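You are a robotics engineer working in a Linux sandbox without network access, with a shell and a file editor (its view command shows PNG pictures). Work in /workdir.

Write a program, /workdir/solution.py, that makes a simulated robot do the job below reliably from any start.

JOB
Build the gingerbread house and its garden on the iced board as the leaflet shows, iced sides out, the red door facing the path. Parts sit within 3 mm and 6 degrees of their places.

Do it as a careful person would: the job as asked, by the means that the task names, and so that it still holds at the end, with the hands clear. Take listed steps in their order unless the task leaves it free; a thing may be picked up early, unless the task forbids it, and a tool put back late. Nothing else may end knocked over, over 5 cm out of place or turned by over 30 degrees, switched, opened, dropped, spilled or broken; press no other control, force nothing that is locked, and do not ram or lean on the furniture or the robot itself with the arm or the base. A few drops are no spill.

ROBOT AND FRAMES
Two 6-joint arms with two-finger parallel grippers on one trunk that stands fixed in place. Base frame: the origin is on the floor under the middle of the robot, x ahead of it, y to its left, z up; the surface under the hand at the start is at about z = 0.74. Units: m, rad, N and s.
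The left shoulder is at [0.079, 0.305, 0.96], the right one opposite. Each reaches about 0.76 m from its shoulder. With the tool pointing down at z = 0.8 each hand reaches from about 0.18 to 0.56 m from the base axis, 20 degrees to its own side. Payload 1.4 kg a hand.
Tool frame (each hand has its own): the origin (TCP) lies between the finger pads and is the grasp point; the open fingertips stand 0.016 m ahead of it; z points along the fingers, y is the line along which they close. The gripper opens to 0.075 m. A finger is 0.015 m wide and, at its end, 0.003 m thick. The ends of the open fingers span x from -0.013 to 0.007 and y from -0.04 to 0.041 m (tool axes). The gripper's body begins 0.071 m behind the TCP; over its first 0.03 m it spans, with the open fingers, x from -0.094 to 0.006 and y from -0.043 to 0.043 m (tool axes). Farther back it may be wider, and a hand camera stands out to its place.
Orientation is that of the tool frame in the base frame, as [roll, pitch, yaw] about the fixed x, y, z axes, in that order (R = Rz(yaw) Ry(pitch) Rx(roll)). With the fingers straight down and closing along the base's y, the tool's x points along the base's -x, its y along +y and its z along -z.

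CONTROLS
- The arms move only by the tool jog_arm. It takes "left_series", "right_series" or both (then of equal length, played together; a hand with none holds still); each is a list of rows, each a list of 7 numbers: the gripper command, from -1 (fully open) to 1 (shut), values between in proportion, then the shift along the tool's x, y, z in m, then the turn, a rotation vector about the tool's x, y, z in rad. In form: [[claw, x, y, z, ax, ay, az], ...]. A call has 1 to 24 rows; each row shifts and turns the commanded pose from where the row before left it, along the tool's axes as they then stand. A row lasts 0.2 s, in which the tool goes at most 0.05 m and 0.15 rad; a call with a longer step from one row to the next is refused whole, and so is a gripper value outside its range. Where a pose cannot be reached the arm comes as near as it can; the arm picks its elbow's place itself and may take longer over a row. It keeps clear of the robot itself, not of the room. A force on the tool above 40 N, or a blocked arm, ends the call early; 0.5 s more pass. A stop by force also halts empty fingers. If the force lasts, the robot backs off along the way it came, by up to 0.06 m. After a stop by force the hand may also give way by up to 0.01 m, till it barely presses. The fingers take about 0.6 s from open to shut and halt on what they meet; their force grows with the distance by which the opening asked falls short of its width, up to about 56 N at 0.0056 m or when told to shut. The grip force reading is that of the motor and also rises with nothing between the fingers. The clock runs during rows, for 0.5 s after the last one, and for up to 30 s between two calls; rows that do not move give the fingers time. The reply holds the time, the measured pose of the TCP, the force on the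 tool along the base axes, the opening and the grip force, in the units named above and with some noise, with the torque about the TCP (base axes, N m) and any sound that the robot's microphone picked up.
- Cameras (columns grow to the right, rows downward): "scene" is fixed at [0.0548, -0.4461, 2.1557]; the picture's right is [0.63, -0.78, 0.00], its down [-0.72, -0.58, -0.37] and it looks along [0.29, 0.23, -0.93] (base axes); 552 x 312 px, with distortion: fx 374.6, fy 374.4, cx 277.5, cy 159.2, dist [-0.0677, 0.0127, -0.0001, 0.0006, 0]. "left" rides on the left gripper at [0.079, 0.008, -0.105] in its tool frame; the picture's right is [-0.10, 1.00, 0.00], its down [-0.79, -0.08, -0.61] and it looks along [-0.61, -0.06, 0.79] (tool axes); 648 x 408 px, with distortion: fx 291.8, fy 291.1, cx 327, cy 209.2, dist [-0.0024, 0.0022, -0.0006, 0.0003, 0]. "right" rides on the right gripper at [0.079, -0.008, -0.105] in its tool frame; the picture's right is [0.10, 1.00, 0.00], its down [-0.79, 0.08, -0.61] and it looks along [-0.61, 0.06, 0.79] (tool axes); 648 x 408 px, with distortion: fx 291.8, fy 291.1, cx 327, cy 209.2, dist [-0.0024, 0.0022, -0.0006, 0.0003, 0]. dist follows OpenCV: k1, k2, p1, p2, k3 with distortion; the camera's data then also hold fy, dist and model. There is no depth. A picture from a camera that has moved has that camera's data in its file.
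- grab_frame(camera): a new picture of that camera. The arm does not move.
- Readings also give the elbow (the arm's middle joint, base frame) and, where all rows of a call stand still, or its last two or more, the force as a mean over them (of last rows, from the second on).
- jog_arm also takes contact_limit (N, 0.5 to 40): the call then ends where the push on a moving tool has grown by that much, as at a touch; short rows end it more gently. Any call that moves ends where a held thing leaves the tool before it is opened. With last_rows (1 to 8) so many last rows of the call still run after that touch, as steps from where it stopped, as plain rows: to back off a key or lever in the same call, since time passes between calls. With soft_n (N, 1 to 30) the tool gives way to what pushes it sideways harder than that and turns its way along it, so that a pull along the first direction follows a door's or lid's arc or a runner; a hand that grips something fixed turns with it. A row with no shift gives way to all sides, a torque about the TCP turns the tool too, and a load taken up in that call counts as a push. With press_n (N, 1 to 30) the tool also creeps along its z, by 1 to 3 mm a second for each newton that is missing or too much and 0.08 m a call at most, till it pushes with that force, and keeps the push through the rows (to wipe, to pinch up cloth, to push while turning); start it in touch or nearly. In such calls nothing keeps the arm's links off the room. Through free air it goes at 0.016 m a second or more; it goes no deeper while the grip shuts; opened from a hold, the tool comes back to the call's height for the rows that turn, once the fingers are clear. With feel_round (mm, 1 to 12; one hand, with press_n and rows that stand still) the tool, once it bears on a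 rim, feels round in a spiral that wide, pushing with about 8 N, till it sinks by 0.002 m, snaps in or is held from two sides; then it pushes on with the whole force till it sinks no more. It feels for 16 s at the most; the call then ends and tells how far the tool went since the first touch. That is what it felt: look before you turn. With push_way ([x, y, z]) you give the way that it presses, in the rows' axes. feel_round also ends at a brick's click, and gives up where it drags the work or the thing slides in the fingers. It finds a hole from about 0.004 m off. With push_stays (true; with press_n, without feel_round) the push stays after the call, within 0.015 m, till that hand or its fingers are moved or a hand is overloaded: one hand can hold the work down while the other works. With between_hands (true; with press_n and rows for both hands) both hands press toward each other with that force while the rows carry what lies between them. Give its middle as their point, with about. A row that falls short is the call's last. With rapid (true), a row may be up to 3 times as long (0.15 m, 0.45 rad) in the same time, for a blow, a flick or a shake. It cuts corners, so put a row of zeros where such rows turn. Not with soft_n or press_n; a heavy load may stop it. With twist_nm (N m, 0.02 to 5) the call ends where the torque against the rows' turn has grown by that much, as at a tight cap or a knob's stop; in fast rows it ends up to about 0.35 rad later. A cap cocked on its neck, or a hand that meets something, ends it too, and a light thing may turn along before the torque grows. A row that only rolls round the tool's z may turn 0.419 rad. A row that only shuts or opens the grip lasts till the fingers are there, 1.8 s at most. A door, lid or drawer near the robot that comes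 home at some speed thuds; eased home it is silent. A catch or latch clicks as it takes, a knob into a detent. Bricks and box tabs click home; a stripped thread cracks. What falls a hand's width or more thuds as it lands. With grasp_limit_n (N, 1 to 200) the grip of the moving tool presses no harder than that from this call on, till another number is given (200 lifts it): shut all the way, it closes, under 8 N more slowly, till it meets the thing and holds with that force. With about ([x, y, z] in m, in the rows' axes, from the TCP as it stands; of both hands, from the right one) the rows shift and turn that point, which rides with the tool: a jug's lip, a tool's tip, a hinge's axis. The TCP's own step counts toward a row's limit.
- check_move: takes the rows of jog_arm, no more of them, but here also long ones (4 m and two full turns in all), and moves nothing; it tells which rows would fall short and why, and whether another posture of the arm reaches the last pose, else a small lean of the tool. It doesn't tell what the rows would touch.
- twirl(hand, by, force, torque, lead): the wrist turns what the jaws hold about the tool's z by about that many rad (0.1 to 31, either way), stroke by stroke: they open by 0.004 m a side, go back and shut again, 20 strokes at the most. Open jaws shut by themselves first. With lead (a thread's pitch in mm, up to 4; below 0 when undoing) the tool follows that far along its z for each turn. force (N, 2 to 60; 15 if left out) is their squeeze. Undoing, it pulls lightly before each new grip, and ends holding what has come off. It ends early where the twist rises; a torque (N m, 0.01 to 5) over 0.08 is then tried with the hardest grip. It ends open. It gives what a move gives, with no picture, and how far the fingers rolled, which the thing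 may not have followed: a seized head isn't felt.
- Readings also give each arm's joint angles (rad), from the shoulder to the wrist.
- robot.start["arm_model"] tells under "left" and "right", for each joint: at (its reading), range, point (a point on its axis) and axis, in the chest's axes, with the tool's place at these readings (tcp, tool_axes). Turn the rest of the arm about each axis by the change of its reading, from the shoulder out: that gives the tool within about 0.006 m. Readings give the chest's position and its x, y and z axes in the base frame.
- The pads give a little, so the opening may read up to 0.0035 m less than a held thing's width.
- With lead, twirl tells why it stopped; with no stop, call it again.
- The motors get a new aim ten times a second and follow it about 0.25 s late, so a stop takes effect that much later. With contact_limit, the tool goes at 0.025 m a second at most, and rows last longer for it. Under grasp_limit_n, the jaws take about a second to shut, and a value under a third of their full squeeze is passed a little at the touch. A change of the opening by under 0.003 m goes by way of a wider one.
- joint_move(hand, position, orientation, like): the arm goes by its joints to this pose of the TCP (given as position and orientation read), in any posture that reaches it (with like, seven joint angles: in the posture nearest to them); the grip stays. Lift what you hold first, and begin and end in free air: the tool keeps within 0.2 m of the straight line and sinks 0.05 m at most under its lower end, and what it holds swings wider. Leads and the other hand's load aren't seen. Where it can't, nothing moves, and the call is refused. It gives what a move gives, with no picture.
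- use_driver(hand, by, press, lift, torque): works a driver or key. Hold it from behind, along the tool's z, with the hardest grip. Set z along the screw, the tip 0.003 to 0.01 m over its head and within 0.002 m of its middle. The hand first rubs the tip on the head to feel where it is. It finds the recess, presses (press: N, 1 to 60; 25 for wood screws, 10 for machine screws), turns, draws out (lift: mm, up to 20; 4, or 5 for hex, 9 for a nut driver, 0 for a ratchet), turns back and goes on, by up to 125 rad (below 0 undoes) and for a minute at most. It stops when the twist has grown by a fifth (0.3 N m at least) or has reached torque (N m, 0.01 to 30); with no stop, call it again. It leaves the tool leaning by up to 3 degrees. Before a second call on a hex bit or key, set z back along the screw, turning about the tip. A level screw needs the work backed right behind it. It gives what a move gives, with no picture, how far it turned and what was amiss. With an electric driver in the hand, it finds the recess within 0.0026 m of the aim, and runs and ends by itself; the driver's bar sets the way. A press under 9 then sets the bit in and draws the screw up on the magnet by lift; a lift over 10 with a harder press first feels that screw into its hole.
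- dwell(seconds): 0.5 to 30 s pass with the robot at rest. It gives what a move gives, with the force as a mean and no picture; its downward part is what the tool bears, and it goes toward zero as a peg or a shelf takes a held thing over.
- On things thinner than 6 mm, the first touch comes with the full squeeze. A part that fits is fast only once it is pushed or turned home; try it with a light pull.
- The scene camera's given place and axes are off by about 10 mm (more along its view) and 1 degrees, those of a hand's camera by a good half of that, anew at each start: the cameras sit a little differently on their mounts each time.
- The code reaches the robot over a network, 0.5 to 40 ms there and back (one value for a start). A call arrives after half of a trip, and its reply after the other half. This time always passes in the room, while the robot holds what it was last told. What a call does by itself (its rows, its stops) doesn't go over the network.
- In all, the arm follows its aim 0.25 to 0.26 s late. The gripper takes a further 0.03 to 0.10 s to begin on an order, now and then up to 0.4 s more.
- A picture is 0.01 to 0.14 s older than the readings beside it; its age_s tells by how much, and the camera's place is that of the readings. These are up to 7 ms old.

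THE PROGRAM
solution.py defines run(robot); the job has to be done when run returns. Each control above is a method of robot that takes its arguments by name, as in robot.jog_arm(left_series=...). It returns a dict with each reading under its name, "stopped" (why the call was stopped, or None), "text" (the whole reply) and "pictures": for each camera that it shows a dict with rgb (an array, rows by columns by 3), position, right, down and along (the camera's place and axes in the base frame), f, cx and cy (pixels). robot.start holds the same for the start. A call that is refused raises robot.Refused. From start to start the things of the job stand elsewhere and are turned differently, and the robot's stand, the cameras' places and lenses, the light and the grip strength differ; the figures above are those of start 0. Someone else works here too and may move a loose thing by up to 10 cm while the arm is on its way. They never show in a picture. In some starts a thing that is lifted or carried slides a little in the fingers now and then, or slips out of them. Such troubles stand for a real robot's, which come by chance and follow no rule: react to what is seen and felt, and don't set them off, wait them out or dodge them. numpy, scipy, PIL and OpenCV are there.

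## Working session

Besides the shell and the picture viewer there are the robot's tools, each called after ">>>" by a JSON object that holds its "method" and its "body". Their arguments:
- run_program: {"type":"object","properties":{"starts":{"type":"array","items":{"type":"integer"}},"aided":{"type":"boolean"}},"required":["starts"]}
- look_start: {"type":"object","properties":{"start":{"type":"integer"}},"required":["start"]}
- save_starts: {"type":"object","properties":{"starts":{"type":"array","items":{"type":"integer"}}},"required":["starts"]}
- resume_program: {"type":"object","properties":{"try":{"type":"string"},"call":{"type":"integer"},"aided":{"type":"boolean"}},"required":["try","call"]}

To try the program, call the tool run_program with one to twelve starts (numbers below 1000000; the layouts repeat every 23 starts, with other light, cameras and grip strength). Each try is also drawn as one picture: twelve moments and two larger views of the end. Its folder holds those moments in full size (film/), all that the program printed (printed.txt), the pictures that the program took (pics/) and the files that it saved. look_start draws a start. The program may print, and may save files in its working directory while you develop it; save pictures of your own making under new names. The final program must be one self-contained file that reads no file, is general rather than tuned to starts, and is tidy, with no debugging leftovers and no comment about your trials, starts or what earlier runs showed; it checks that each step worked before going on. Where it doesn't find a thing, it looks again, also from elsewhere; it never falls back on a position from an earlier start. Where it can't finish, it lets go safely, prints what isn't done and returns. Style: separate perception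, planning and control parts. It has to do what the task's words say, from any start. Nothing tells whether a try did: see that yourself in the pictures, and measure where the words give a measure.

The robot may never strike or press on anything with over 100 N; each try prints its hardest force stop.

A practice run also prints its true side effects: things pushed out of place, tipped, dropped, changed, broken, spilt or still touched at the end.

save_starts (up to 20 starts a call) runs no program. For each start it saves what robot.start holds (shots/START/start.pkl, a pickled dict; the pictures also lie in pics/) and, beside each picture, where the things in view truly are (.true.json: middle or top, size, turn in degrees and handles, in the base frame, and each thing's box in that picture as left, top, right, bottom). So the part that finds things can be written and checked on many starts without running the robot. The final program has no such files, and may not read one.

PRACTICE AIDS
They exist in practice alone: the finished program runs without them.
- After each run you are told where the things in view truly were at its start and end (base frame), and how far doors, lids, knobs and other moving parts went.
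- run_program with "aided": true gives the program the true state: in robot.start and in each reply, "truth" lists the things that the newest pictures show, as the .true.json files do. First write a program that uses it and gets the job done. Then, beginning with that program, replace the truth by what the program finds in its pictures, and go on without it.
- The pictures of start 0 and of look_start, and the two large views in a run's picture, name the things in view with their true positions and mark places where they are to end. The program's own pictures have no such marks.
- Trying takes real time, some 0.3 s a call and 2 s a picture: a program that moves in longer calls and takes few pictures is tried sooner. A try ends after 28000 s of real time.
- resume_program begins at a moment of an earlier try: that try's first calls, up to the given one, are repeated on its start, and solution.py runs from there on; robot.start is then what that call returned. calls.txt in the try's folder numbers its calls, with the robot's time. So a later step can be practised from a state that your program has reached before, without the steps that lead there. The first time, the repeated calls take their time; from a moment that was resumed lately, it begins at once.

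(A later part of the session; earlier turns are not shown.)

```bash
cd /workdir && cat src/30_kit.py
```

```text
# ============================================================================
# The kit: its pieces, their places in the racks and on the board
# ============================================================================
# A piece stands in its x-z plane with its iced side towards -y. The board's and
# the racks' frames lie in the middle of their tops, x to the right, y away.

THICK = 6.7
SLOT = 7.7
STRIPE = 9.19
TENON = 11.3
APEX = 107.8
SWEET = (2.37, 2.2)
BOARD_Z, RACK_Z = 0.765, 0.758


def slab(shape, x0, z0, x1, z1, lean=0.0):
    shape.block((x0, -THICK / 2, z0), (x1, THICK / 2, z1), lean * DEG)


def gable_shape(door):
    def on_slope(run, rise):
        return (run + rise) * 0.5 ** 0.5, APEX + (rise - run) * 0.5 ** 0.5

    shape = Shape()
    shape.panel(mirrored([
        (25, -TENON), (25, 0), (57.8, 0), (57.8, APEX - 57.8), (47.1, APEX - 47.1), (47.1, 28.8),
        (37.5, 28.8), (37.5, APEX - 37.5), on_slope(37.15, 0), on_slope(37.15, 6), on_slope(35.9, 11.5),
        on_slope(25.3, 11.5), on_slope(24.05, 6), on_slope(24.05, 0), (0, APEX)]))
    shape.pipe([(-31.4, 69.3), (0, 100.5), (31.4, 69.3)], 1.6, 1.6)
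    if door:
        doorway = np.r_[[(13, 3.5)], arc(0, 29.9, 13, None, 0, 180, 9), [(-13, 3.5)]]
        shape.ice(doorway, "red")
        shape.pipe(doorway, 2.1, 1.6)
        shape.pipe(arc(0, 68.35, 9.05, None, 0, 359.9, 13), 3.2, 1.9, "green")
        for k, paint in enumerate(("red", "green", "yellow", "red")):
            for side in (-1, 1):
                shape.sweet(side * 23.5, 10 + 11.9 * k, paint, *SWEET)
        shape.sweet(7.05, 19.3, "yellow", 2, 2.2)
    else:
        shape.ice(arc(0, 48.05, 16.1, count=18), "pane")
        for line in (arc(0, 48.05, 16.1, None, 0, 359.9, 19),
                     [(-16.1, 48.05), (16.1, 48.05)], [(0, 31.95), (0, 64.15)]):
            shape.pipe(line, 2.1, 1.6)
        for k in range(-2, 3):
            shape.sweet(12.1 * k, 13.7, "icing", *SWEET)
    slab(shape, -57.8, 0, 57.8, 28.8)
    slab(shape, -37.5, 28.8, 37.5, APEX - 37.5)
    peak = APEX * 0.5 ** 0.5
    slab(shape, -peak, peak - 53, 53 - peak, peak, 45)
    slab(shape, 24 - peak, peak, 37.2 - peak, peak + 11.5, 45)
    slab(shape, peak - 37.2, peak, peak - 24, peak + 11.5, -45)
    slab(shape, -57.8, 28.8, -47.1, 60)
    slab(shape, 47.1, 28.8, 57.8, 60)
    slab(shape, -25, -TENON, 25, 0)
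    return shape.finish()


def wall_shape():
    shape = Shape()
    shape.panel(mirrored([(35.6, 0), (35.6, 31.5), (44.9, 31.5), (44.9, 0), (55.9, 0), (55.9, 58)]))
    for x in (-16.15, 16.15):
        shape.ice(rectangle(x - 8.9, 18.2, x + 8.9, 37.8), "pane")
        for k in (-1, 0, 1):
            shape.pipe([(x + 8.9 * k, 17.5), (x + 8.9 * k, 38.5)], 2.1, 1.6)
            shape.pipe([(x - 9.6, 28 + 9.8 * k), (x + 9.6, 28 + 9.8 * k)], 2.1, 1.6)
    slab(shape, -55.9, 0, 55.9, 58)
    return shape.finish()


def roof_shape():
    shape = Shape()
    shape.panel(rectangle(-62, 0, 62, 88), [rectangle(35.2 * k, 49.2, 45.3 * k, 65.6) for k in (-1, 1)])
    for z, paint, count in ((79.7, "green", 6), (62.55, "red", 3), (44.5, "yellow", 6),
                            (29.6, "green", 6), (15.2, "red", 6)):
        for x in 19.16 * (np.arange(count) - (count - 1) / 2):
            shape.pipe(arc(x, z, 9.85, 10.0, 180, 360, 7), 1.6, 1.6)
            shape.sweet(x, z - 2.2, paint, *SWEET)
    slab(shape, -62, 0, 62, 88)
    return shape.finish()


def tree_shape(crown, paint, sweets, sweet_paints):
    shape = Shape()
    height = crown[-1][1]
    shape.panel(mirrored([(8, -TENON), (8, 0)] + crown[:-1] + [(1.45, height)]))
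    shape.ice(inset(mirrored(crown[:-1] + [(0, height + 2.4)]), 1.6), paint)
    for (x, z), sweet_paint in zip(sweets, itertools.cycle(sweet_paints)):
        shape.sweet(x, z, sweet_paint, *SWEET)
    for (wide, low), (_, high) in zip(crown[::2], crown[1::2]):
        slab(shape, -wide, low, wide, (low + high) / 2)
        slab(shape, -0.7 * wide, (low + high) / 2, 0.7 * wide, high)
    slab(shape, -8, -TENON, 8, 0)
    return shape.finish()


def fence_shape():
    shape = Shape()
    shape.panel(mirrored([(18, -TENON), (18, 0), (30, 0), (30, 24.6), (22.5, 32.35),
                          (15, 24.6), (7.5, 32.35), (0, 24.6)]))
    for z in (8.7, 19.8):
        shape.pipe([(-27.2, z), (27.2, z)], 1.6, 1.6)
    for k in (-3, -1, 1, 3):
        shape.pipe([(7.55 * k, 3.7), (7.55 * k, 28.5)], 2.1, 1.6)
    slab(shape, -30, 0, 30, 32.4)
    slab(shape, -18, -TENON, 18, 0)
    return shape.finish()


def cane_shape():
    shape = Shape()
    angle = np.r_[0, np.linspace(0, np.pi, 9), np.pi]
    sides = np.c_[np.cos(angle), 0 * angle, -np.sin(angle)]
    hubs = np.c_[np.full(11, 10.06), np.zeros(11), np.r_[-12, np.full(9, 52.1), 50.2]]
    shape.candy(hubs - 10.06 * sides, sides, 3.85, 16.3)
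    shape.block((-3.9, -3.9, -12), (3.9, 3.9, 50))
    shape.block((-3.9, -3.9, 50), (24, 3.9, 66))
    return shape.finish()


def stick_shape():
    shape = Shape()
    shape.candy(np.array([(-60, 0, 0), (60, 0, 0)]), [(0, 0, -1)] * 2, 5.4, 17.2)
    shape.block((-60, -5.4, -5.4), (60, 5.4, 5.4))
    return shape.finish()


def socket(kind, x, y):
    """Outline of the hole that a piece stands in."""
    if kind == "cane":
        return arc(x, y, 4.2, count=14)
    half = {"gable": 25.8, "wall": 56.5, "roof": 62.6, "tree": 8.5, "fence": 18.6}[kind.split()[-1]]
    return rectangle(x - half, y - SLOT / 2, x + half, y + SLOT / 2)


def board_shape():
    shape = Shape()
    shape.box((-137, -122, -25), (137, 122, -13), "slate")
    shape.loft([lying(rectangle(i - 125, i - 110, 125 - i, 110 - i), z)
                for i, z in ((0, -13), (0, -1.55), (1.55, 0))], "snow")
    shape.block((-125, -110, -13), (125, 110, 0))
    for place in leaflet_steps():
        if place.kind not in ("wall", "roof", "stick"):
            shape.face([lying(socket(place.kind, *place.pose[:2, 3] / MM), 0.05)], "hole")
    for k in range(6):
        shape.face([lying(arc(3 * (-1) ** k, -21 - 15.57 * k, 5.8, count=14), 0.4)], "button")
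    return shape.finish()


def rack_shape(name):
    shape, half_length = Shape(), 145 if name == "panel rack" else 120
    shape.box((-half_length, -75, -18), (half_length, 75, 0), "wood")
    for kind, seat in RACKS[name]:
        if kind != "stick":
            shape.face([lying(socket(kind, *seat[:2, 3] / MM), 0.05)], "slot")
    for x in (-40, 40) if name == "garden rack" else ():
        for near, far, top in ((40.9, 45.9, 13), (45.9, 58.9, 8.2), (58.9, 63.9, 13)):
            shape.box((x - 4, near, 0), (x + 4, far, top), "wood")
    return shape.finish()


def leaflet_shape():
    shape = Shape()
    shape.box((-200, -1, 0), (200, 1, 286), "snow", solid=False)
    shape.block((-210, -5, 0), (210, 40, 296))
    return shape.finish()


def at(x, y, z=0.0, yaw=0.0):
    return shift(x * MM, y * MM, z * MM) @ turn(z=yaw * DEG)


def roof_place(side):
    return at(0, 35.55, APEX, 90 * side) @ turn(x=-45 * DEG) @ at(0, -THICK / 2, -88)


SHAPES = {
    "door gable": gable_shape(True), "window gable": gable_shape(False),
    "wall": wall_shape(), "roof": roof_shape(), "stick": stick_shape(),
    "cane": cane_shape(), "fence": fence_shape(),
    "tall tree": tree_shape(
        [(26.4, 0), (10.3, 29.1), (20.1, 29.1), (6, 54.1), (13.2, 54.1), (0, 78.4)], "green",
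        [(0, 60.5), (5.8, 40.8), (-6.7, 36), (0, 23.5), (10.6, 11.6), (-11.9, 9.5)], ("yellow", "red")),
    "small tree": tree_shape(
        [(20.7, 0), (8.3, 21.4), (15.9, 21.4), (4.9, 40), (10.4, 40), (0, 57.8)], "icing",
        [(0, 45.3), (4.7, 30.9), (-5.4, 27.3), (0, 18.2), (8.5, 9.3), (-9.7, 7.5)], ("blue",))}

JOINTS = {kind: np.array(spots) * MM for kind, spots in {  # where a piece meets the others
    "door gable": [(-25, 0, -TENON), (25, 0, -TENON)], "window gable": [(-25, 0, -TENON), (25, 0, -TENON)],
    "wall": [(-40, 0, 15), (40, 0, 15)], "roof": [(-40, 0, 57), (40, 0, 57)],
    "stick": [(-50, 0, 0), (50, 0, 0)], "cane": [(0, 0, -12)], "fence": [(-18, 0, -TENON), (18, 0, -TENON)],
    "tall tree": [(-8, 0, -TENON), (8, 0, -TENON)], "small tree": [(-8, 0, -TENON), (8, 0, -TENON)]}.items()}

HOUSE = {  # the height at which the gables hold each part of the house
    "door gable": 0.0, "window gable": 0.0, "wall": 0.03, "roof": 0.09, "stick": 0.09}

RACKS = {
    "panel rack": [
        ("door gable", at(-71.4, 54.2, 0.5)), ("window gable", at(71.4, 54.2, 0.5)),
        ("roof", at(-71.4, 0, -11.5)), ("roof", at(71.4, 0, -11.5)),
        ("wall", at(-71.4, -54.2, -12)), ("wall", at(71.4, -54.2, -12))],
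    "garden rack": [
        ("tall tree", at(-77.5, 2.3)), ("small tree", at(-3.5, 2.3)),
        ("fence", at(-79.8, -51.8, 0.5)), ("fence", at(-1.4, -51.8, 0.5)),
        ("cane", at(52.7, -52, -1.3) @ turn(y=0.05)), ("cane", at(62.7, 2, -1.3) @ turn(y=0.05)),
        ("stick", at(0, 52.4, 13.6))]}


class Place:
    """Where a piece goes on the board or in a rack, and the straight way by which it gets there."""

    def __init__(self, support, name, kind, pose, way=(0, 0, 1), depth=TENON, mouth=None):
        self.support, self.name, self.kind, self.pose = support, name, kind, pose
        self.way = np.array(way) / norm(way)
        self.depth = depth * MM  # this far back along its way, the piece is clear of all
        self.mouth = (mouth or depth) * MM  # and from here on it is guided
        self.drop = 0.006 if kind == "stick" else 0.0  # a groove leaves no room for the fingers
        self.loose = kind in ("roof", "stick")  # these are not centred by what they rest on
        self.piece = None
        self.upright, self.lean = self, 0.0

    def ways_in(self):
        """A gable that the hand cannot hold upright over its slot may go in leaning."""
        leans = (12, 15, 18) if "gable" in self.kind and self.support.name == "board" else ()
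        return [self] + [self.leaning(lean * DEG) for lean in leans]

    def leaning(self, lean):
        """This place, with the piece wedged in the mouth of its slot and leaning towards the robot."""
        sunk, foot = (SLOT - THICK * np.cos(lean)) / np.sin(lean) + 1, shifts(self.pose[:3, 3])
        pose = (foot @ at(0, 0.3 - SLOT / 2) @ turn(x=lean) @ at(0, THICK / 2, TENON - sunk)
                @ inverse(foot) @ self.pose)
        place = Place(self.support, self.name, self.kind, pose, pose[:3, 2], sunk)
        place.upright, place.lean = self, lean
        return place

    def turned(self, yaw):
        return Place(self.support, self.name, self.kind, shifts(self.pose[:3, 3]) @ turn(z=yaw))

    def poses(self):
        """All poses, alike to look at, in which the piece may be let go."""
        pose = shifts(self.way * self.drop) @ self.pose
        if self.kind != "stick":
            return pose[None]
        return np.array([pose @ turn(z=flip) @ turn(x=roll * DEG)
                         for flip in (0, np.pi) for roll in range(0, 360, 15)])

    def miss(self, piece):
        """From where the middle of a piece belongs to where it is, in the support's axes."""
        return apply(inverse(self.support.pose), piece.middle) - apply(self.pose, piece.shape.middle)

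    def holds(self, piece, tolerance=0.003):
        pose = inverse(self.support.pose) @ piece.pose
        turned = norm(offset(self.pose, pose)[3:])
        if self.kind == "stick":
            turned = np.arccos(min(abs(self.pose[:3, 0] @ pose[:3, 0]), 1))
        return piece.name == self.kind and norm(self.miss(piece)) < tolerance and turned < tolerance * 35

    def props(self, piece):
        """Whether the piece is a gable that has its foot in this place and leans towards the robot."""
        pose, feet = inverse(self.support.pose) @ piece.pose, JOINTS[self.kind]
        return (piece.name == self.kind and "gable" in self.kind and pose[1, 2] < -2 * DEG
                and np.abs(apply(pose, feet) - apply(self.pose, feet)).max() < 0.009)

    def bears(self, piece):
        """Whether the piece is down in this place, if not quite true."""
        return self.props(piece) or self.holds(piece, 0.007) and self.miss(piece) @ self.way < 0.0025


def leaflet_steps(board=None):
    return [Place(board, *step) for step in (
        ("back gable", "window gable", at(0, 75.8, 0, 180)),
        ("front gable", "door gable", at(0, -4.7)),
        ("left wall", "wall", at(-42.25, 35.55, 0, -90), (0, 0, 1), 71, 29.5),
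        ("right wall", "wall", at(42.25, 35.55, 0, 90), (0, 0, 1), 71, 29.5),
        ("left roof", "roof", roof_place(-1), (-1, 0, 1)),
        ("right roof", "roof", roof_place(1), (1, 0, 1)),
        ("ridge", "stick", at(0, 35.55, 115.4, 90), (0, 0, 1), 2),
        ("left cane", "cane", at(-34.25, -54.05, -1, 180)),
        ("right cane", "cane", at(34.25, -54.05, -1)),
        ("left tree", "tall tree", at(-88.6, -45)),
        ("right tree", "small tree", at(88.6, -45)),
        ("left fence", "fence", at(-58.25, -92.3)),
        ("right fence", "fence", at(58.25, -92.3)))]


def finger_shape(side):
    """A finger in the tool's axes; the inside of its tip lies at y = 0."""
    shape = Shape()
    z = np.array([-44.6, -32.9, -15.1, 13.8])
    front, back = np.full(4, 8.5), np.array([-65.2, -48.4, -33.1, -5.2])
    inner, outer = (z[-1] - z) * 0.057, np.array([20.3, 15.6, 7.9, 2.4])
    a, b, c, d = (np.c_[x, side * y, z] for x, y in
                  ((front, inner), (front, outer), (back, outer), (back, inner)))
    faces = [np.r_[b, a[::-1]], np.r_[a, d[::-1]], [a[-1], b[-1], c[-1], d[-1]]]
    faces += [[p[i], p[i + 1], q[i + 1], q[i]] for p, q in ((c, b), (d, c)) for i in range(3)]
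    for face in faces:
        shape.face([np.array(face)[::side]], "metal")

    def span(x0, x1, y0, y1, z0, z1):
        return (x0, min(side * y0, side * y1), z0), (x1, max(side * y0, side * y1), z1)

    shape.box(*span(-92, 9.5, 1, 26.5, -70, -43.7), "hidden")
    shape.box(*span(-92, 9.5, -33.5, 27.5, -77.5, -69), "hidden", solid=False)
    shape.block(*span(-6, 8.5, 0, 5, 2, 15.5))
    shape.block(*span(-17, 8.5, 1, 8.5, -14, 2))
    shape.block(*span(-32, 8.5, 2, 14, -28, -14))
    shape.block(*span(-48, 8.5, 2, 20, -44, -28))
    shape.block(*span(-15, -1, 0.5, 8, -35, 6.5), 44 * DEG)
    shape.block(*span(-11, 5, 2, 20, -85, -35), 48 * DEG)
    return shape.finish()


def palm_shape():
    """The gripper's body, its motor and its camera."""
    shape = Shape()
    shape.box((-94, -48, -101), (7, 48, -75), "hidden")
    shape.box((-75, -31, -205), (-13, 31, -101), "hidden")
    shape.box((-13, -14, -135), (68, 14, -105), "hidden")
    shape.box((68, -22, -132), (100, 22, -98), "hidden")
    return shape.finish()


def wake_shape():
    """The room behind a hand: for its wrist however bent, and for drawing back."""
    shape = Shape()
    shape.box((-119, -75, -300), (31, 75, -130), "hidden")
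    shape.block((-94, -48, -130), (7, 48, -101))
    shape.block((31, -24, -192), (104, 24, -96))
    return shape.finish()


def link_shapes():
    """Upper arm, forearm and wrist; the robot wants extra room round the elbow."""
    upper, fore, wrist = Shape(), Shape(), Shape()
    upper.box((-35, -40, -35), (35, 40, 299), "hidden")
    fore.box((-35, -35, 5), (275, 35, 95), "hidden")
    fore.block((-75, -75, -50), (75, 75, 135))
    wrist.box((-31, -35, -40), (105, 35, 80), "hidden")
    return [shape.finish() for shape in (upper, fore, wrist)]
```

```bash
cd /workdir && cat src/55_world.py; cat dev/hooks.py; cat dev/build.py; cat dev/x1.py
```

```text
# ============================================================================
# The world: what is believed to be where, and how pictures correct it
# ============================================================================

FACING = turn(z=-90 * DEG)
FURNITURE = Boxes(np.array([shift(0.6, 0, TABLE_Z - 0.2), shift(0.0, 0, 0.775), shift(0, 0, 1.3)]),
                  np.array([(0.7, 1.2, 0.2), (0.15, 0.42, 0.11), (0.06, 0.06, 0.5)]))
ON_TABLE = np.array([0.05, 0.05, 0.0007, 0.002, 0.002, 0.12])
SEATED = np.array([0.0007, 0.0004, 0.0006, 0.012, 0.006, 0.008])
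TIPPED = np.array([0.0003, 0.0003, 0, 0.04, 0, 0])
IN_HAND = np.array([0.002, 0.0008, 0.002, 0.025, 0.04, 0.025])    # in the tool's axes
CREEP = np.array([0.0006, 0.00015, 0.0006, 0.005, 0.02, 0.005])
SLIDE = np.array([0.009, 0.0005, 0.009, 0.02, 0.25, 0.02])
SWIVELS = shift(z=0.006) @ turns(1, np.array([-0.3, -0.15, 0.15, 0.3])) @ shift(z=-0.006)  # round the pads
ROLLS = {"stick": np.array([0, 0, 0, 0.4, 0, 0]), "cane": np.array([0, 0, 0, 0, 0, 0.12])}
STRAY = np.array([0.005, 0.005, 0.005, 0.1, 0.1, 0.1])
TURNINGS = nudges(np.c_[np.zeros((700, 3)), Rotation.random(700, random_state=1).as_rotvec()])
UNSEEN = Boxes(shift(0.55, 0, 0.78)[None], np.array([(0.3, 0.75, 0.1)]))  # where things not yet found may be


class World:
    def __init__(self, start):
        self.belief = Belief()
        self.arms = [Arm(name, start, self.belief) for name in SIDES]
        self.overhead = Body("scene camera", local=read_camera(start["pictures"]["scene"]))
        self.belief.doubt(self.overhead, (0.008, 0.008, 0.015, 0.015, 0.015, 0.015))
        self.board = Body("board", board_shape(), local=shift(0.5, 0, BOARD_Z) @ FACING)
        self.leaflet = Body("leaflet", leaflet_shape(),
                            local=shift(0.7, 0, TABLE_Z) @ FACING @ turn(x=-27 * DEG))
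        self.racks = [Body(name, rack_shape(name), local=shift(0.5, 0, RACK_Z) @ FACING) for name in RACKS]
        self.pieces = [Body(kind, SHAPES[kind], rack, seat)
                       for rack in self.racks for kind, seat in RACKS[rack.name]]
        self.homes = {piece: Place(piece.parent, piece.name, piece.name, piece.local) for piece in self.pieces}
        self.stands = {}  # where each piece was last taken from
        self.places = leaflet_steps(self.board)
        self.unknown = [self.board, self.leaflet] + self.racks
        for piece in self.pieces:
            self.belief.doubt(piece, SEATED)

    def other(self, arm):
        return self.arms[arm is self.arms[0]]

    def on(self, support):
        """A thing and the pieces that it carries."""
        return [support] + [piece for piece in self.pieces if piece.parent is support]

    def things(self):
        return [body for body in [self.board, self.leaflet] + self.racks + self.pieces
                if not any(body.rides_on(missing) for missing in self.unknown)]

    def bodies(self):
        return self.things() + [body for arm in self.arms for body in arm.bodies()]

    def obstacles(self, without=()):
        """All that stands on the table."""
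        held = [arm.held for arm in self.arms]
        boxes = [body.boxes() for body in self.things() if body not in held and body not in without]
        return Boxes.join([FURNITURE] + boxes + [UNSEEN] * any(
            body in self.unknown for body in [self.board] + self.racks))

    def around(self, arm):
        return Boxes.join([self.obstacles(), self.other(arm).boxes()])

    def jostle(self, piece, sigma, pivot=None):
        """A piece has been handled: it is known only this well, and a round one may have rolled."""
        self.belief.doubt(piece, sigma, pivot)
        self.belief.loosen(piece, ROLLS.get(piece.name, np.zeros(6)))

    def rattle(self, piece):
        """A piece may have tipped or rolled as far as its slot lets it."""
        self.belief.loosen(piece, ROLLS.get(piece.name, TIPPED))

    def sway(self, angle=0.012):
        """The house has been touched: its gables may have tipped in their slots, taking the rest along."""
        steps = {}
        for place in self.places:
            if place.piece is not None and place.kind in HOUSE:
                height, foot, pose = HOUSE[place.kind], shifts(place.pose[:3, 3] - (0, 0, 0.005)), place.piece.local
                move = shift(y=angle * height) if height else foot @ turn(x=-angle) @ inverse(foot)
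                steps[place.piece] = offset(pose, move @ pose)
        if steps:
            self.belief.loosen_together(steps)

    def swayed(self, place):
        """By how much the gables have tipped away from the robot, where a wall or a roof is to meet them."""
        if place.kind not in ("wall", "roof") or place.support is not self.board:
            return 0.0
        spot = (0, 0, HOUSE[place.kind])
        return sum((apply(gable.piece.local, spot) - apply(gable.pose, spot))[1]
                   for gable in self.places if "gable" in gable.kind and gable.piece) / 2

    def claim(self, piece):
        """Note the place, if any, that a piece has been found in."""
        for place in self.places + [self.homes[piece]]:
            if place.piece in (None, piece) and place.bears(piece):
                piece.attach(place.support)
                place.piece = piece
            elif place.piece is piece:
                place.piece = None

    def lose(self, piece):
        piece.attach(None)
        if piece not in self.unknown:
            self.unknown.append(piece)
        for place in self.places:
            if place.piece is piece:
                place.piece = None


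class Eyes:
    """Takes pictures and fits the world to them."""

    def __init__(self, robot, world):
        self.robot, self.world, self.belief = robot, world, world.belief

    def view(self, arm=None):
        name = arm.name if arm else "scene"
        picture = self.robot.grab_frame(camera=name)["pictures"][name]
        if arm:
            arm.take_picture(picture)
        return View(picture, arm.camera if arm else self.world.overhead, self.world.bodies())

    def fit(self, views, wanted, stages):
        return Fit(self.belief, [view.but(bodies=self.world.bodies()) for view in views], wanted, stages)

    def match(self, views, wanted, judged, stages, share=0.5, edges=25):
        """Fit the wanted bodies; adopt the result if the judged ones agree with the views."""
        fit = self.fit(views, wanted, stages)
        count, found = fit.agreement(judged)
        if count >= edges and found >= share:
            fit.accept()
            return True
        return False

    def surprises(self, views, piece):
        return [Surprise(view.but(bodies=self.world.bodies()), piece) for view in views]

    def choose(self, views, piece, others, guesses, sigma, pivot, beat, share):
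        """Adopt the best of the fits that start from these poses of a piece, if it is good."""
        home, covariance, merits = piece.local, self.belief.covariance.copy(), []

        def suppose(pose):
            piece.put(pose)
            self.world.jostle(piece, sigma, pivot)

        for pose in guesses:
            suppose(pose)
            merits.append(self.fit(views, [piece] + others, NORMAL).merit([piece]))
        if max(merits) > beat:
            suppose(guesses[np.argmax(merits)])
            if self.match(views, [piece] + others, [piece], NORMAL, share):
                return True
        piece.local, self.belief.covariance = home, covariance
        return False

    def track(self, views, piece, others, stages):
        """Measure a held piece, which may have slid, along with other bodies; tell whether it was made out."""
        tool = piece.parent
        self.belief.loosen(piece, CREEP, tool.pose)
        plain = self.fit(views, [piece] + others, stages)
        count, found = plain.agreement([piece])
        if found < (0.78 if stages is NORMAL else 0.68):
            slides = nudges(SLIDE * np.random.default_rng(0).standard_normal((2000, 6)))
            guesses = np.r_[tool.pose @ SWIVELS @ piece.local, hunt(
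                self.surprises(views, piece), piece.shape, tool.pose @ slides @ piece.local, tool.pose, SLIDE / 4)]
            if self.choose(views, piece, others, guesses, IN_HAND, tool.pose,
                           max(plain.merit([piece]), 0) + 0.12 * count + 8, 0.65):
                return True
        if found > 0.45 or others and plain.agreement(others)[1] > 0.6:
            plain.accept()
        return count >= 25 and found >= 0.5

    def review(self, views):
        """Measure all that is built; returns how well each piece in sight agrees with the views."""
        built = self.world.on(self.world.board)
        self.world.sway(0.02)
        for piece in built[1:]:
            self.belief.loosen(piece, SEATED)
        fit = self.fit(views, built, NORMAL)
        count, found = fit.agreement(built[:1])
        if count < 80 or found < 0.5:
            return {}
        fit.accept()
        agreements = {piece: fit.agreement([piece]) for piece in built[1:]}
        return {piece: found for piece, (count, found) in agreements.items() if count >= 50}

    def calibrate(self, arm, view):
        """Where the hand's camera sits, from the fingers that it sees."""
        return self.match([view], arm.fingers, arm.fingers, NORMAL)

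    def find(self, view, body, share=0.45):
        """Search the table for the board, the leaflet or a rack."""
        world, home = self.world, body.local
        if body not in world.unknown:
            world.unknown.append(body)
        members = world.on(body)
        body.local = frame(home[:3, 3], rot((0, 0, -np.pi / 2 - heading(home))) @ home[:3, :3])
        ground = Ground(view.but(bodies=world.bodies()), 0.005)
        radius = 0.36 if body is world.leaflet else 0.22
        world.unknown.remove(body)
        for likeness, pose in ground.candidates(body, members, radius, np.arange(-60, 61, 7.5) * DEG):
            body.local = pose
            self.belief.doubt(body, (0.05, 0.05, 0.02, 0.05, 0.1, 0.1) if body is world.leaflet else ON_TABLE)
            if likeness > 0.4 and self.match([view], members, members, ROUGH, share, 80):
                return True
        body.local = home
        world.unknown.append(body)
        return False

    def find_stray(self, views, piece):
        """Search the views for a piece that lies or leans somewhere."""
        world, shape, rng = self.world, piece.shape, np.random.default_rng(0)
        surprises = self.surprises(views, piece)
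        flat = np.concatenate([turns(2, np.arange(0, 360, 10) * DEG) @ turn(x=k * 90 * DEG) for k in (-1, 1)])
        eye, home = views[0].camera.pose[:3, 3], world.homes[piece]
        likely = [piece.pose, home.support.pose @ home.pose, world.stands.get(piece, piece.pose)] + [
            world.board.pose @ way.pose for place in world.places
            if place.kind == piece.name and place.piece is None for way in place.ways_in()[:2]]
        world.unknown.remove(piece)
        if self.choose(views, piece, [], likely, STRAY, None, 15, 0.7):
            world.claim(piece)
            return True
        for spot in surprises[0].blobs(shape):
            upward = (eye - spot) / (eye - spot)[2]
            lying_ = spot + 0.004 * upward + rng.normal(0, (0.012, 0.012, 0.003), (50, 1, 3))
            leaning = spot + rng.uniform(0, 0.05, (8, 700, 1)) * upward + rng.normal(0, 0.01, (8, 700, 3))
            guesses = [pose for middles, turnings in ((lying_, flat), (leaning, TURNINGS)) for pose in hunt(
                surprises, shape, (shifts(middles) @ turnings @ shifts(-shape.middle)).reshape(-1, 4, 4),
                shifts(spot), STRAY * 1.5)]
            if self.choose(views, piece, [], guesses + likely, STRAY, None, 15, 0.5):
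                world.claim(piece)
                return True
        world.unknown.append(piece)
        return False

# ---- development hooks (not part of the final program) ----
import pickle,time,zlib,base64,traceback
np.set_printoptions(precision=2,suppress=True,linewidth=190)
class Spy:
    def __init__(s,robot):
        s.robot=robot;s.start=robot.start;s.Refused=robot.Refused;s.n=0;s.log=[];s.truth=robot.start.get('truth');s.pics=0;s.t=0
    def __getattr__(s,name):
        f=getattr(s.robot,name)
        def call(**kw):
            s.n+=1;r=f(**kw)
            if r.get('truth'): s.truth=r['truth']
            s.t=r.get('time',s.t)
            k={a:b for a,b in r.items() if a!='pictures'}
            k['pictures']={c:{a:b for a,b in p.items() if a!='rgb'} for c,p in (r.get('pictures') or {}).items()}
            for c,p in (r.get('pictures') or {}).items(): p['call']=s.n+CALL0;p['cam']=c;s.pics+=1
            s.log.append((name,kw,k))
            if r.get('stopped'): print('  !! call',s.n+CALL0,'STOPPED',r['stopped'])
            for line in r.get('text','').split('\n'):
                if any(w in line.lower() for w in ('sound','heard','thud','click','crack','short','reach','clear')) and name!='check_move': print('  !! call',s.n+CALL0,line[:300])
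            return r
        return call
CALL0=0;SPY=None;B=None;FITS=[];STATES={}
def all_bodies(W): return [W.overhead,W.board,W.leaflet]+W.racks+W.pieces+[b for a in W.arms for b in [a.tool,a.camera]+a.fingers]
def get_state(B):
    W=B.world;L=all_bodies(W);T=L+[a.flaws for a in W.arms];ix=lambda b:None if b is None else T.index(b)
    plain=lambda o:{k:copy.deepcopy(v) for k,v in vars(o).items() if isinstance(v,(np.ndarray,float,int,bool,np.floating))}
    return dict(bodies=[(b.local.copy(),ix(b.parent)) for b in L],unknown=[ix(b) for b in W.unknown],slots=[(ix(t),r) for t,r in W.belief.slots.items()],cov=W.belief.covariance.copy(),
      arms=[(plain(a),a.flaws.values.copy(),ix(a.held),plain(B.drives[a])) for a in W.arms],places=[ix(p.piece) for p in W.places])
def set_state(B,S):
    W=B.world;L=all_bodies(W);T=L+[a.flaws for a in W.arms];at_=lambda i:None if i is None else T[i]
    for b,(l,p) in zip(L,S['bodies']): b.local=l.copy();b.parent=at_(p)
    W.unknown=[T[i] for i in S['unknown']];W.belief.slots={T[i]:r for i,r in S['slots']};W.belief.covariance=S['cov'].copy()
    for a,(p,f,h,d) in zip(W.arms,S['arms']): vars(a).update(copy.deepcopy(p));a.flaws.values=f.copy();a.held=at_(h);vars(B.drives[a]).update(copy.deepcopy(d))
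    for p,i in zip(W.places,S['places']): p.piece=at_(i)
def mark(tag='',quiet=False):
    STATES[SPY.n+CALL0]=get_state(B)
    if not quiet: print('== call %d t=%.0f real=%.0f %s'%(SPY.n+CALL0,SPY.t,time.time()-T0,tag),flush=True)
_V=View.__init__
def _vi(s,picture,camera,bodies): _V(s,picture,camera,bodies);s.call=(picture.get('call',0),camera.name.split()[0])
View.__init__=_vi
_F=Fit.__init__;STAGE={ROUGH:'R',NORMAL:'N',FINE:'F'}
def _fi(s,belief,views,wanted,stages=NORMAL):
    L=all_bodies(B.world) if B else None
    if B: S=get_state(B);S['cov']=S['cov'][np.triu_indices(len(S['cov']))].astype(np.float32)
    if B: FITS.append(dict(state=S,views=[v.call for v in views],wanted=[L.index(b) for b in wanted],stages=stages))
    _F(s,belief,views,wanted,stages)
    if not B: return
    ag=['%s %d/%.2f'%(b.name,*s.agreement([b])) for b in wanted if s.agreement([b])[0]>10]
    mv=['%s %.1f/%.0f'%(b.name,norm(p[:3])*1e3,norm(p[3:])*1e3) for b,p in zip(s.free,s.step.reshape(-1,6)) if norm(p[:3])>7e-4 or norm(p[3:])>0.012]
    LAST[0]=('   fit%d %s %s: %s | %s'%(len(FITS)-1,STAGE.get(stages,'?'),' '.join('%d%s'%(c,n[0]) for c,n in FITS[-1]['views']),', '.join(ag),', '.join(mv)))
    if VERBOSE: print(LAST[0])
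Fit.__init__=_fi
LAST=[''];_M=Eyes.match
def _ma(s,*a,**k):
    r=_M(s,*a,**k)
    if not r: print('   REJECTED' if VERBOSE else 'REJ'+LAST[0])
    return r
Eyes.match=_ma
_G=Drive.glide
def _gl(s,*goals,**k):
    goal=goals[-1];e0=goal[:3,3]-s.arm.tool.pose[:3,3];q0=s.arm.joints;want=s.arm.solve(goal)-s.arm.solve(s.arm.tool.pose)
    r=_G(s,*goals,**k);e=s.arm.tool.pose[:3,3]-goal[:3,3]
    if VERBOSE>1: print('   glide%d %s by %s left %s rot %.0f | dq %s miss %s'%(SPY.n+CALL0,s.arm.name[0],np.round(e0*1e3,1),np.round(e*1e3,1),norm(offset(goal,s.arm.tool.pose)[3:])*1e3,np.round(want*1e3).astype(int),np.round((s.arm.joints-q0-want)*1e3).astype(int)))
    return r
Drive.glide=_gl
def _note(s,word,m):
    arm=next((a for a in s.world.arms if a.held),None)
    c=m.mean(axis=0)*1e3;d=(m[-1]-m[0])*500
    print(' %s%s(%.1f %.1f %.1f%s)'%(word[0] if word!='placed' else word,SPY.n+CALL0 if word!='hover' else '',*c,'' if norm(d)<.5 else ' ~%.1f'%norm(d)),end='\n' if word=='placed' else '' if word!='peck' else 'F%.0f'%norm(SPY.log[-1][2][arm.name+'_force']))
Builder.note=_note
_P=Drive.pinch
def _pi(s,w):
    r=_P(s,w)
    if not r or w>0.011 or not 3.5<s.arm.squeeze<11: print('   %d pinch %s %.1f -> %.1f mm %.1f N'%(SPY.n+CALL0,s.arm.name,w*1e3,s.arm.opening*1e3,s.arm.squeeze))
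    return r
Drive.pinch=_pi
def _wrap(name):
    f=getattr(Builder,name)
    def g(s,*a):
        if name in('take','hand_over','insert'): print(' > %s%s %.1f %s'%(name,'' if s.route.place in s.world.places else ' VIA',s.route.cost,' '.join(desc(*h) for h in s.route.holds[(name!='take'):3 if name=='take' else 2])))
        else: print(' > %d %s %s'%(SPY.n+CALL0,name,a[0].name if a else ''),np.round(offset(a[0].pose,a[1])*1e3) if name=='shove' else '')
        try: return f(s,*a)
        finally: mark('',True)
    setattr(Builder,name,g)
for _n in ('take','hand_over','insert','search','locate','inspect','adjust','shove','stand_up','set_down'): _wrap(_n)
_EI=Builder.ease_in
def _ei(s,seating): print(' EASE',end='');_EI(s,seating)
Builder.ease_in=_ei
_T=Eyes.track
def _tr(s,views,piece,*a):
    l0=piece.local;n=len(FITS);r=_T(s,views,piece,*a);d=offset(inverse(l0),inverse(piece.local))*1e3
    if not r: print('   TRACK FAILED',LAST[0])
    elif norm(d[:3])>3 or norm(d[3:])>60: print('   SLID fit%d'%n,np.round(d).astype(int))
    return r
Eyes.track=_tr
_CH=Builder.inspect
def _ch(s):
    had=[p for p in s.world.places if p.piece];_CH(s)
    print('   misses',' '.join('%s(%.1f %.1f %.1f)'%(p.name,*p.miss(p.piece)*1e3) for p in s.world.places if p.piece))
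    for p in had:
        if not p.piece: print('   UNPLACED',p.name,LAST[0])
Builder.inspect=_ch
_RV=Eyes.review
def _rv(s,views):
    r=_RV(s,views)
    if not r or min(r.values())<0.55: print('   REVIEW',LAST[0])
    return r
Eyes.review=_rv
VERBOSE=1;STATE=None
def desc(a,g):
    P=g.poses;v=lambda x:''.join('%+d'%round(10*c) for c in x);return '%s(w%.0f %.0f,%.0f z%s y%s c%.1f)'%(a.name[0],g.widths*1e3,P[0,3]*1e3,P[2,3]*1e3,v(P[:3,2]),v(P[:3,1]),g.costs)
def run(robot):
    global SPY,B,T0
    T0=time.time();SPY=Spy(robot)
    import sys,io
    out=sys.stdout;buf=sys.stdout=io.StringIO()
    try: _run(robot)
    finally:
        sys.stdout=out;t=buf.getvalue();open('notes.txt','w').write(t)
        keep=[l[:150] for l in t.split('\n') if any(w in l for w in ('Trying','SLID','UNPLACED','MISSING','!!','Error','end;','FAILED'))]
        print('\n'.join(keep[:6]+keep[6:][-5:]))
def _run(robot):
    global B
    if STATE:
        SPY.start,state=pickle.loads(zlib.decompress(base64.b64decode(STATE)));SPY.t=robot.start.get('time',0)
        for p in SPY.start['pictures'].values(): p['rgb']=np.zeros(p['rgb'],np.uint8)
    START=dict(SPY.start,pictures={c:dict(p,rgb=p['rgb'].shape) for c,p in SPY.start['pictures'].items()})
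    B=Builder(SPY)
    if STATE: set_state(B,state)
    try: main(B)
    except Exception: print(traceback.format_exc())
    mark('end; pictures %d'%SPY.pics)
    print('MISSING',B.undone(),'cpu %.0f'%time.process_time())
    open('log.pkl','wb').write(zlib.compress(pickle.dumps(dict(log=SPY.log,fits=FITS,states=STATES,call0=CALL0,start=START))))
_RL=Builder.release
def _rl(s,seating): _RL(s,seating);mark(seating.place.name)
Builder.release=_rl
"""build.py EXPERIMENT [TRY CALL] : writes solution.py with hooks; build.py final"""
import sys,glob,pickle,zlib,base64
s=''.join(open(f).read() for f in sorted(glob.glob('/workdir/src/*.py')))
if sys.argv[1]!='final':
    s+=open('/workdir/dev/hooks.py').read()+open('/workdir/dev/'+sys.argv[1]+'.py').read()
    if len(sys.argv)>2:
        L=pickle.loads(zlib.decompress(open('/workdir/runs/%s/log.pkl'%sys.argv[2],'rb').read()));c=int(sys.argv[3])
        st=L.get('start')
        if st is None:
            st=pickle.load(open('/workdir/shots/%s/start.pkl'%sys.argv[2].split('start')[1],'rb'))
            for p in st['pictures'].values(): p['rgb']=p['rgb'].shape
        s+='\nCALL0=%d\nSTATE=%r\n'%(c,base64.b64encode(zlib.compress(pickle.dumps((st,L['states'][c])))).decode())
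compile(s,'solution.py','exec');open('/workdir/solution.py','w').write(s);print(len(s.split('\n')),'lines')

def main(B):
    if STATE: B.survey=lambda:None
    B.build();B.tidy_up()
VERBOSE=0
```

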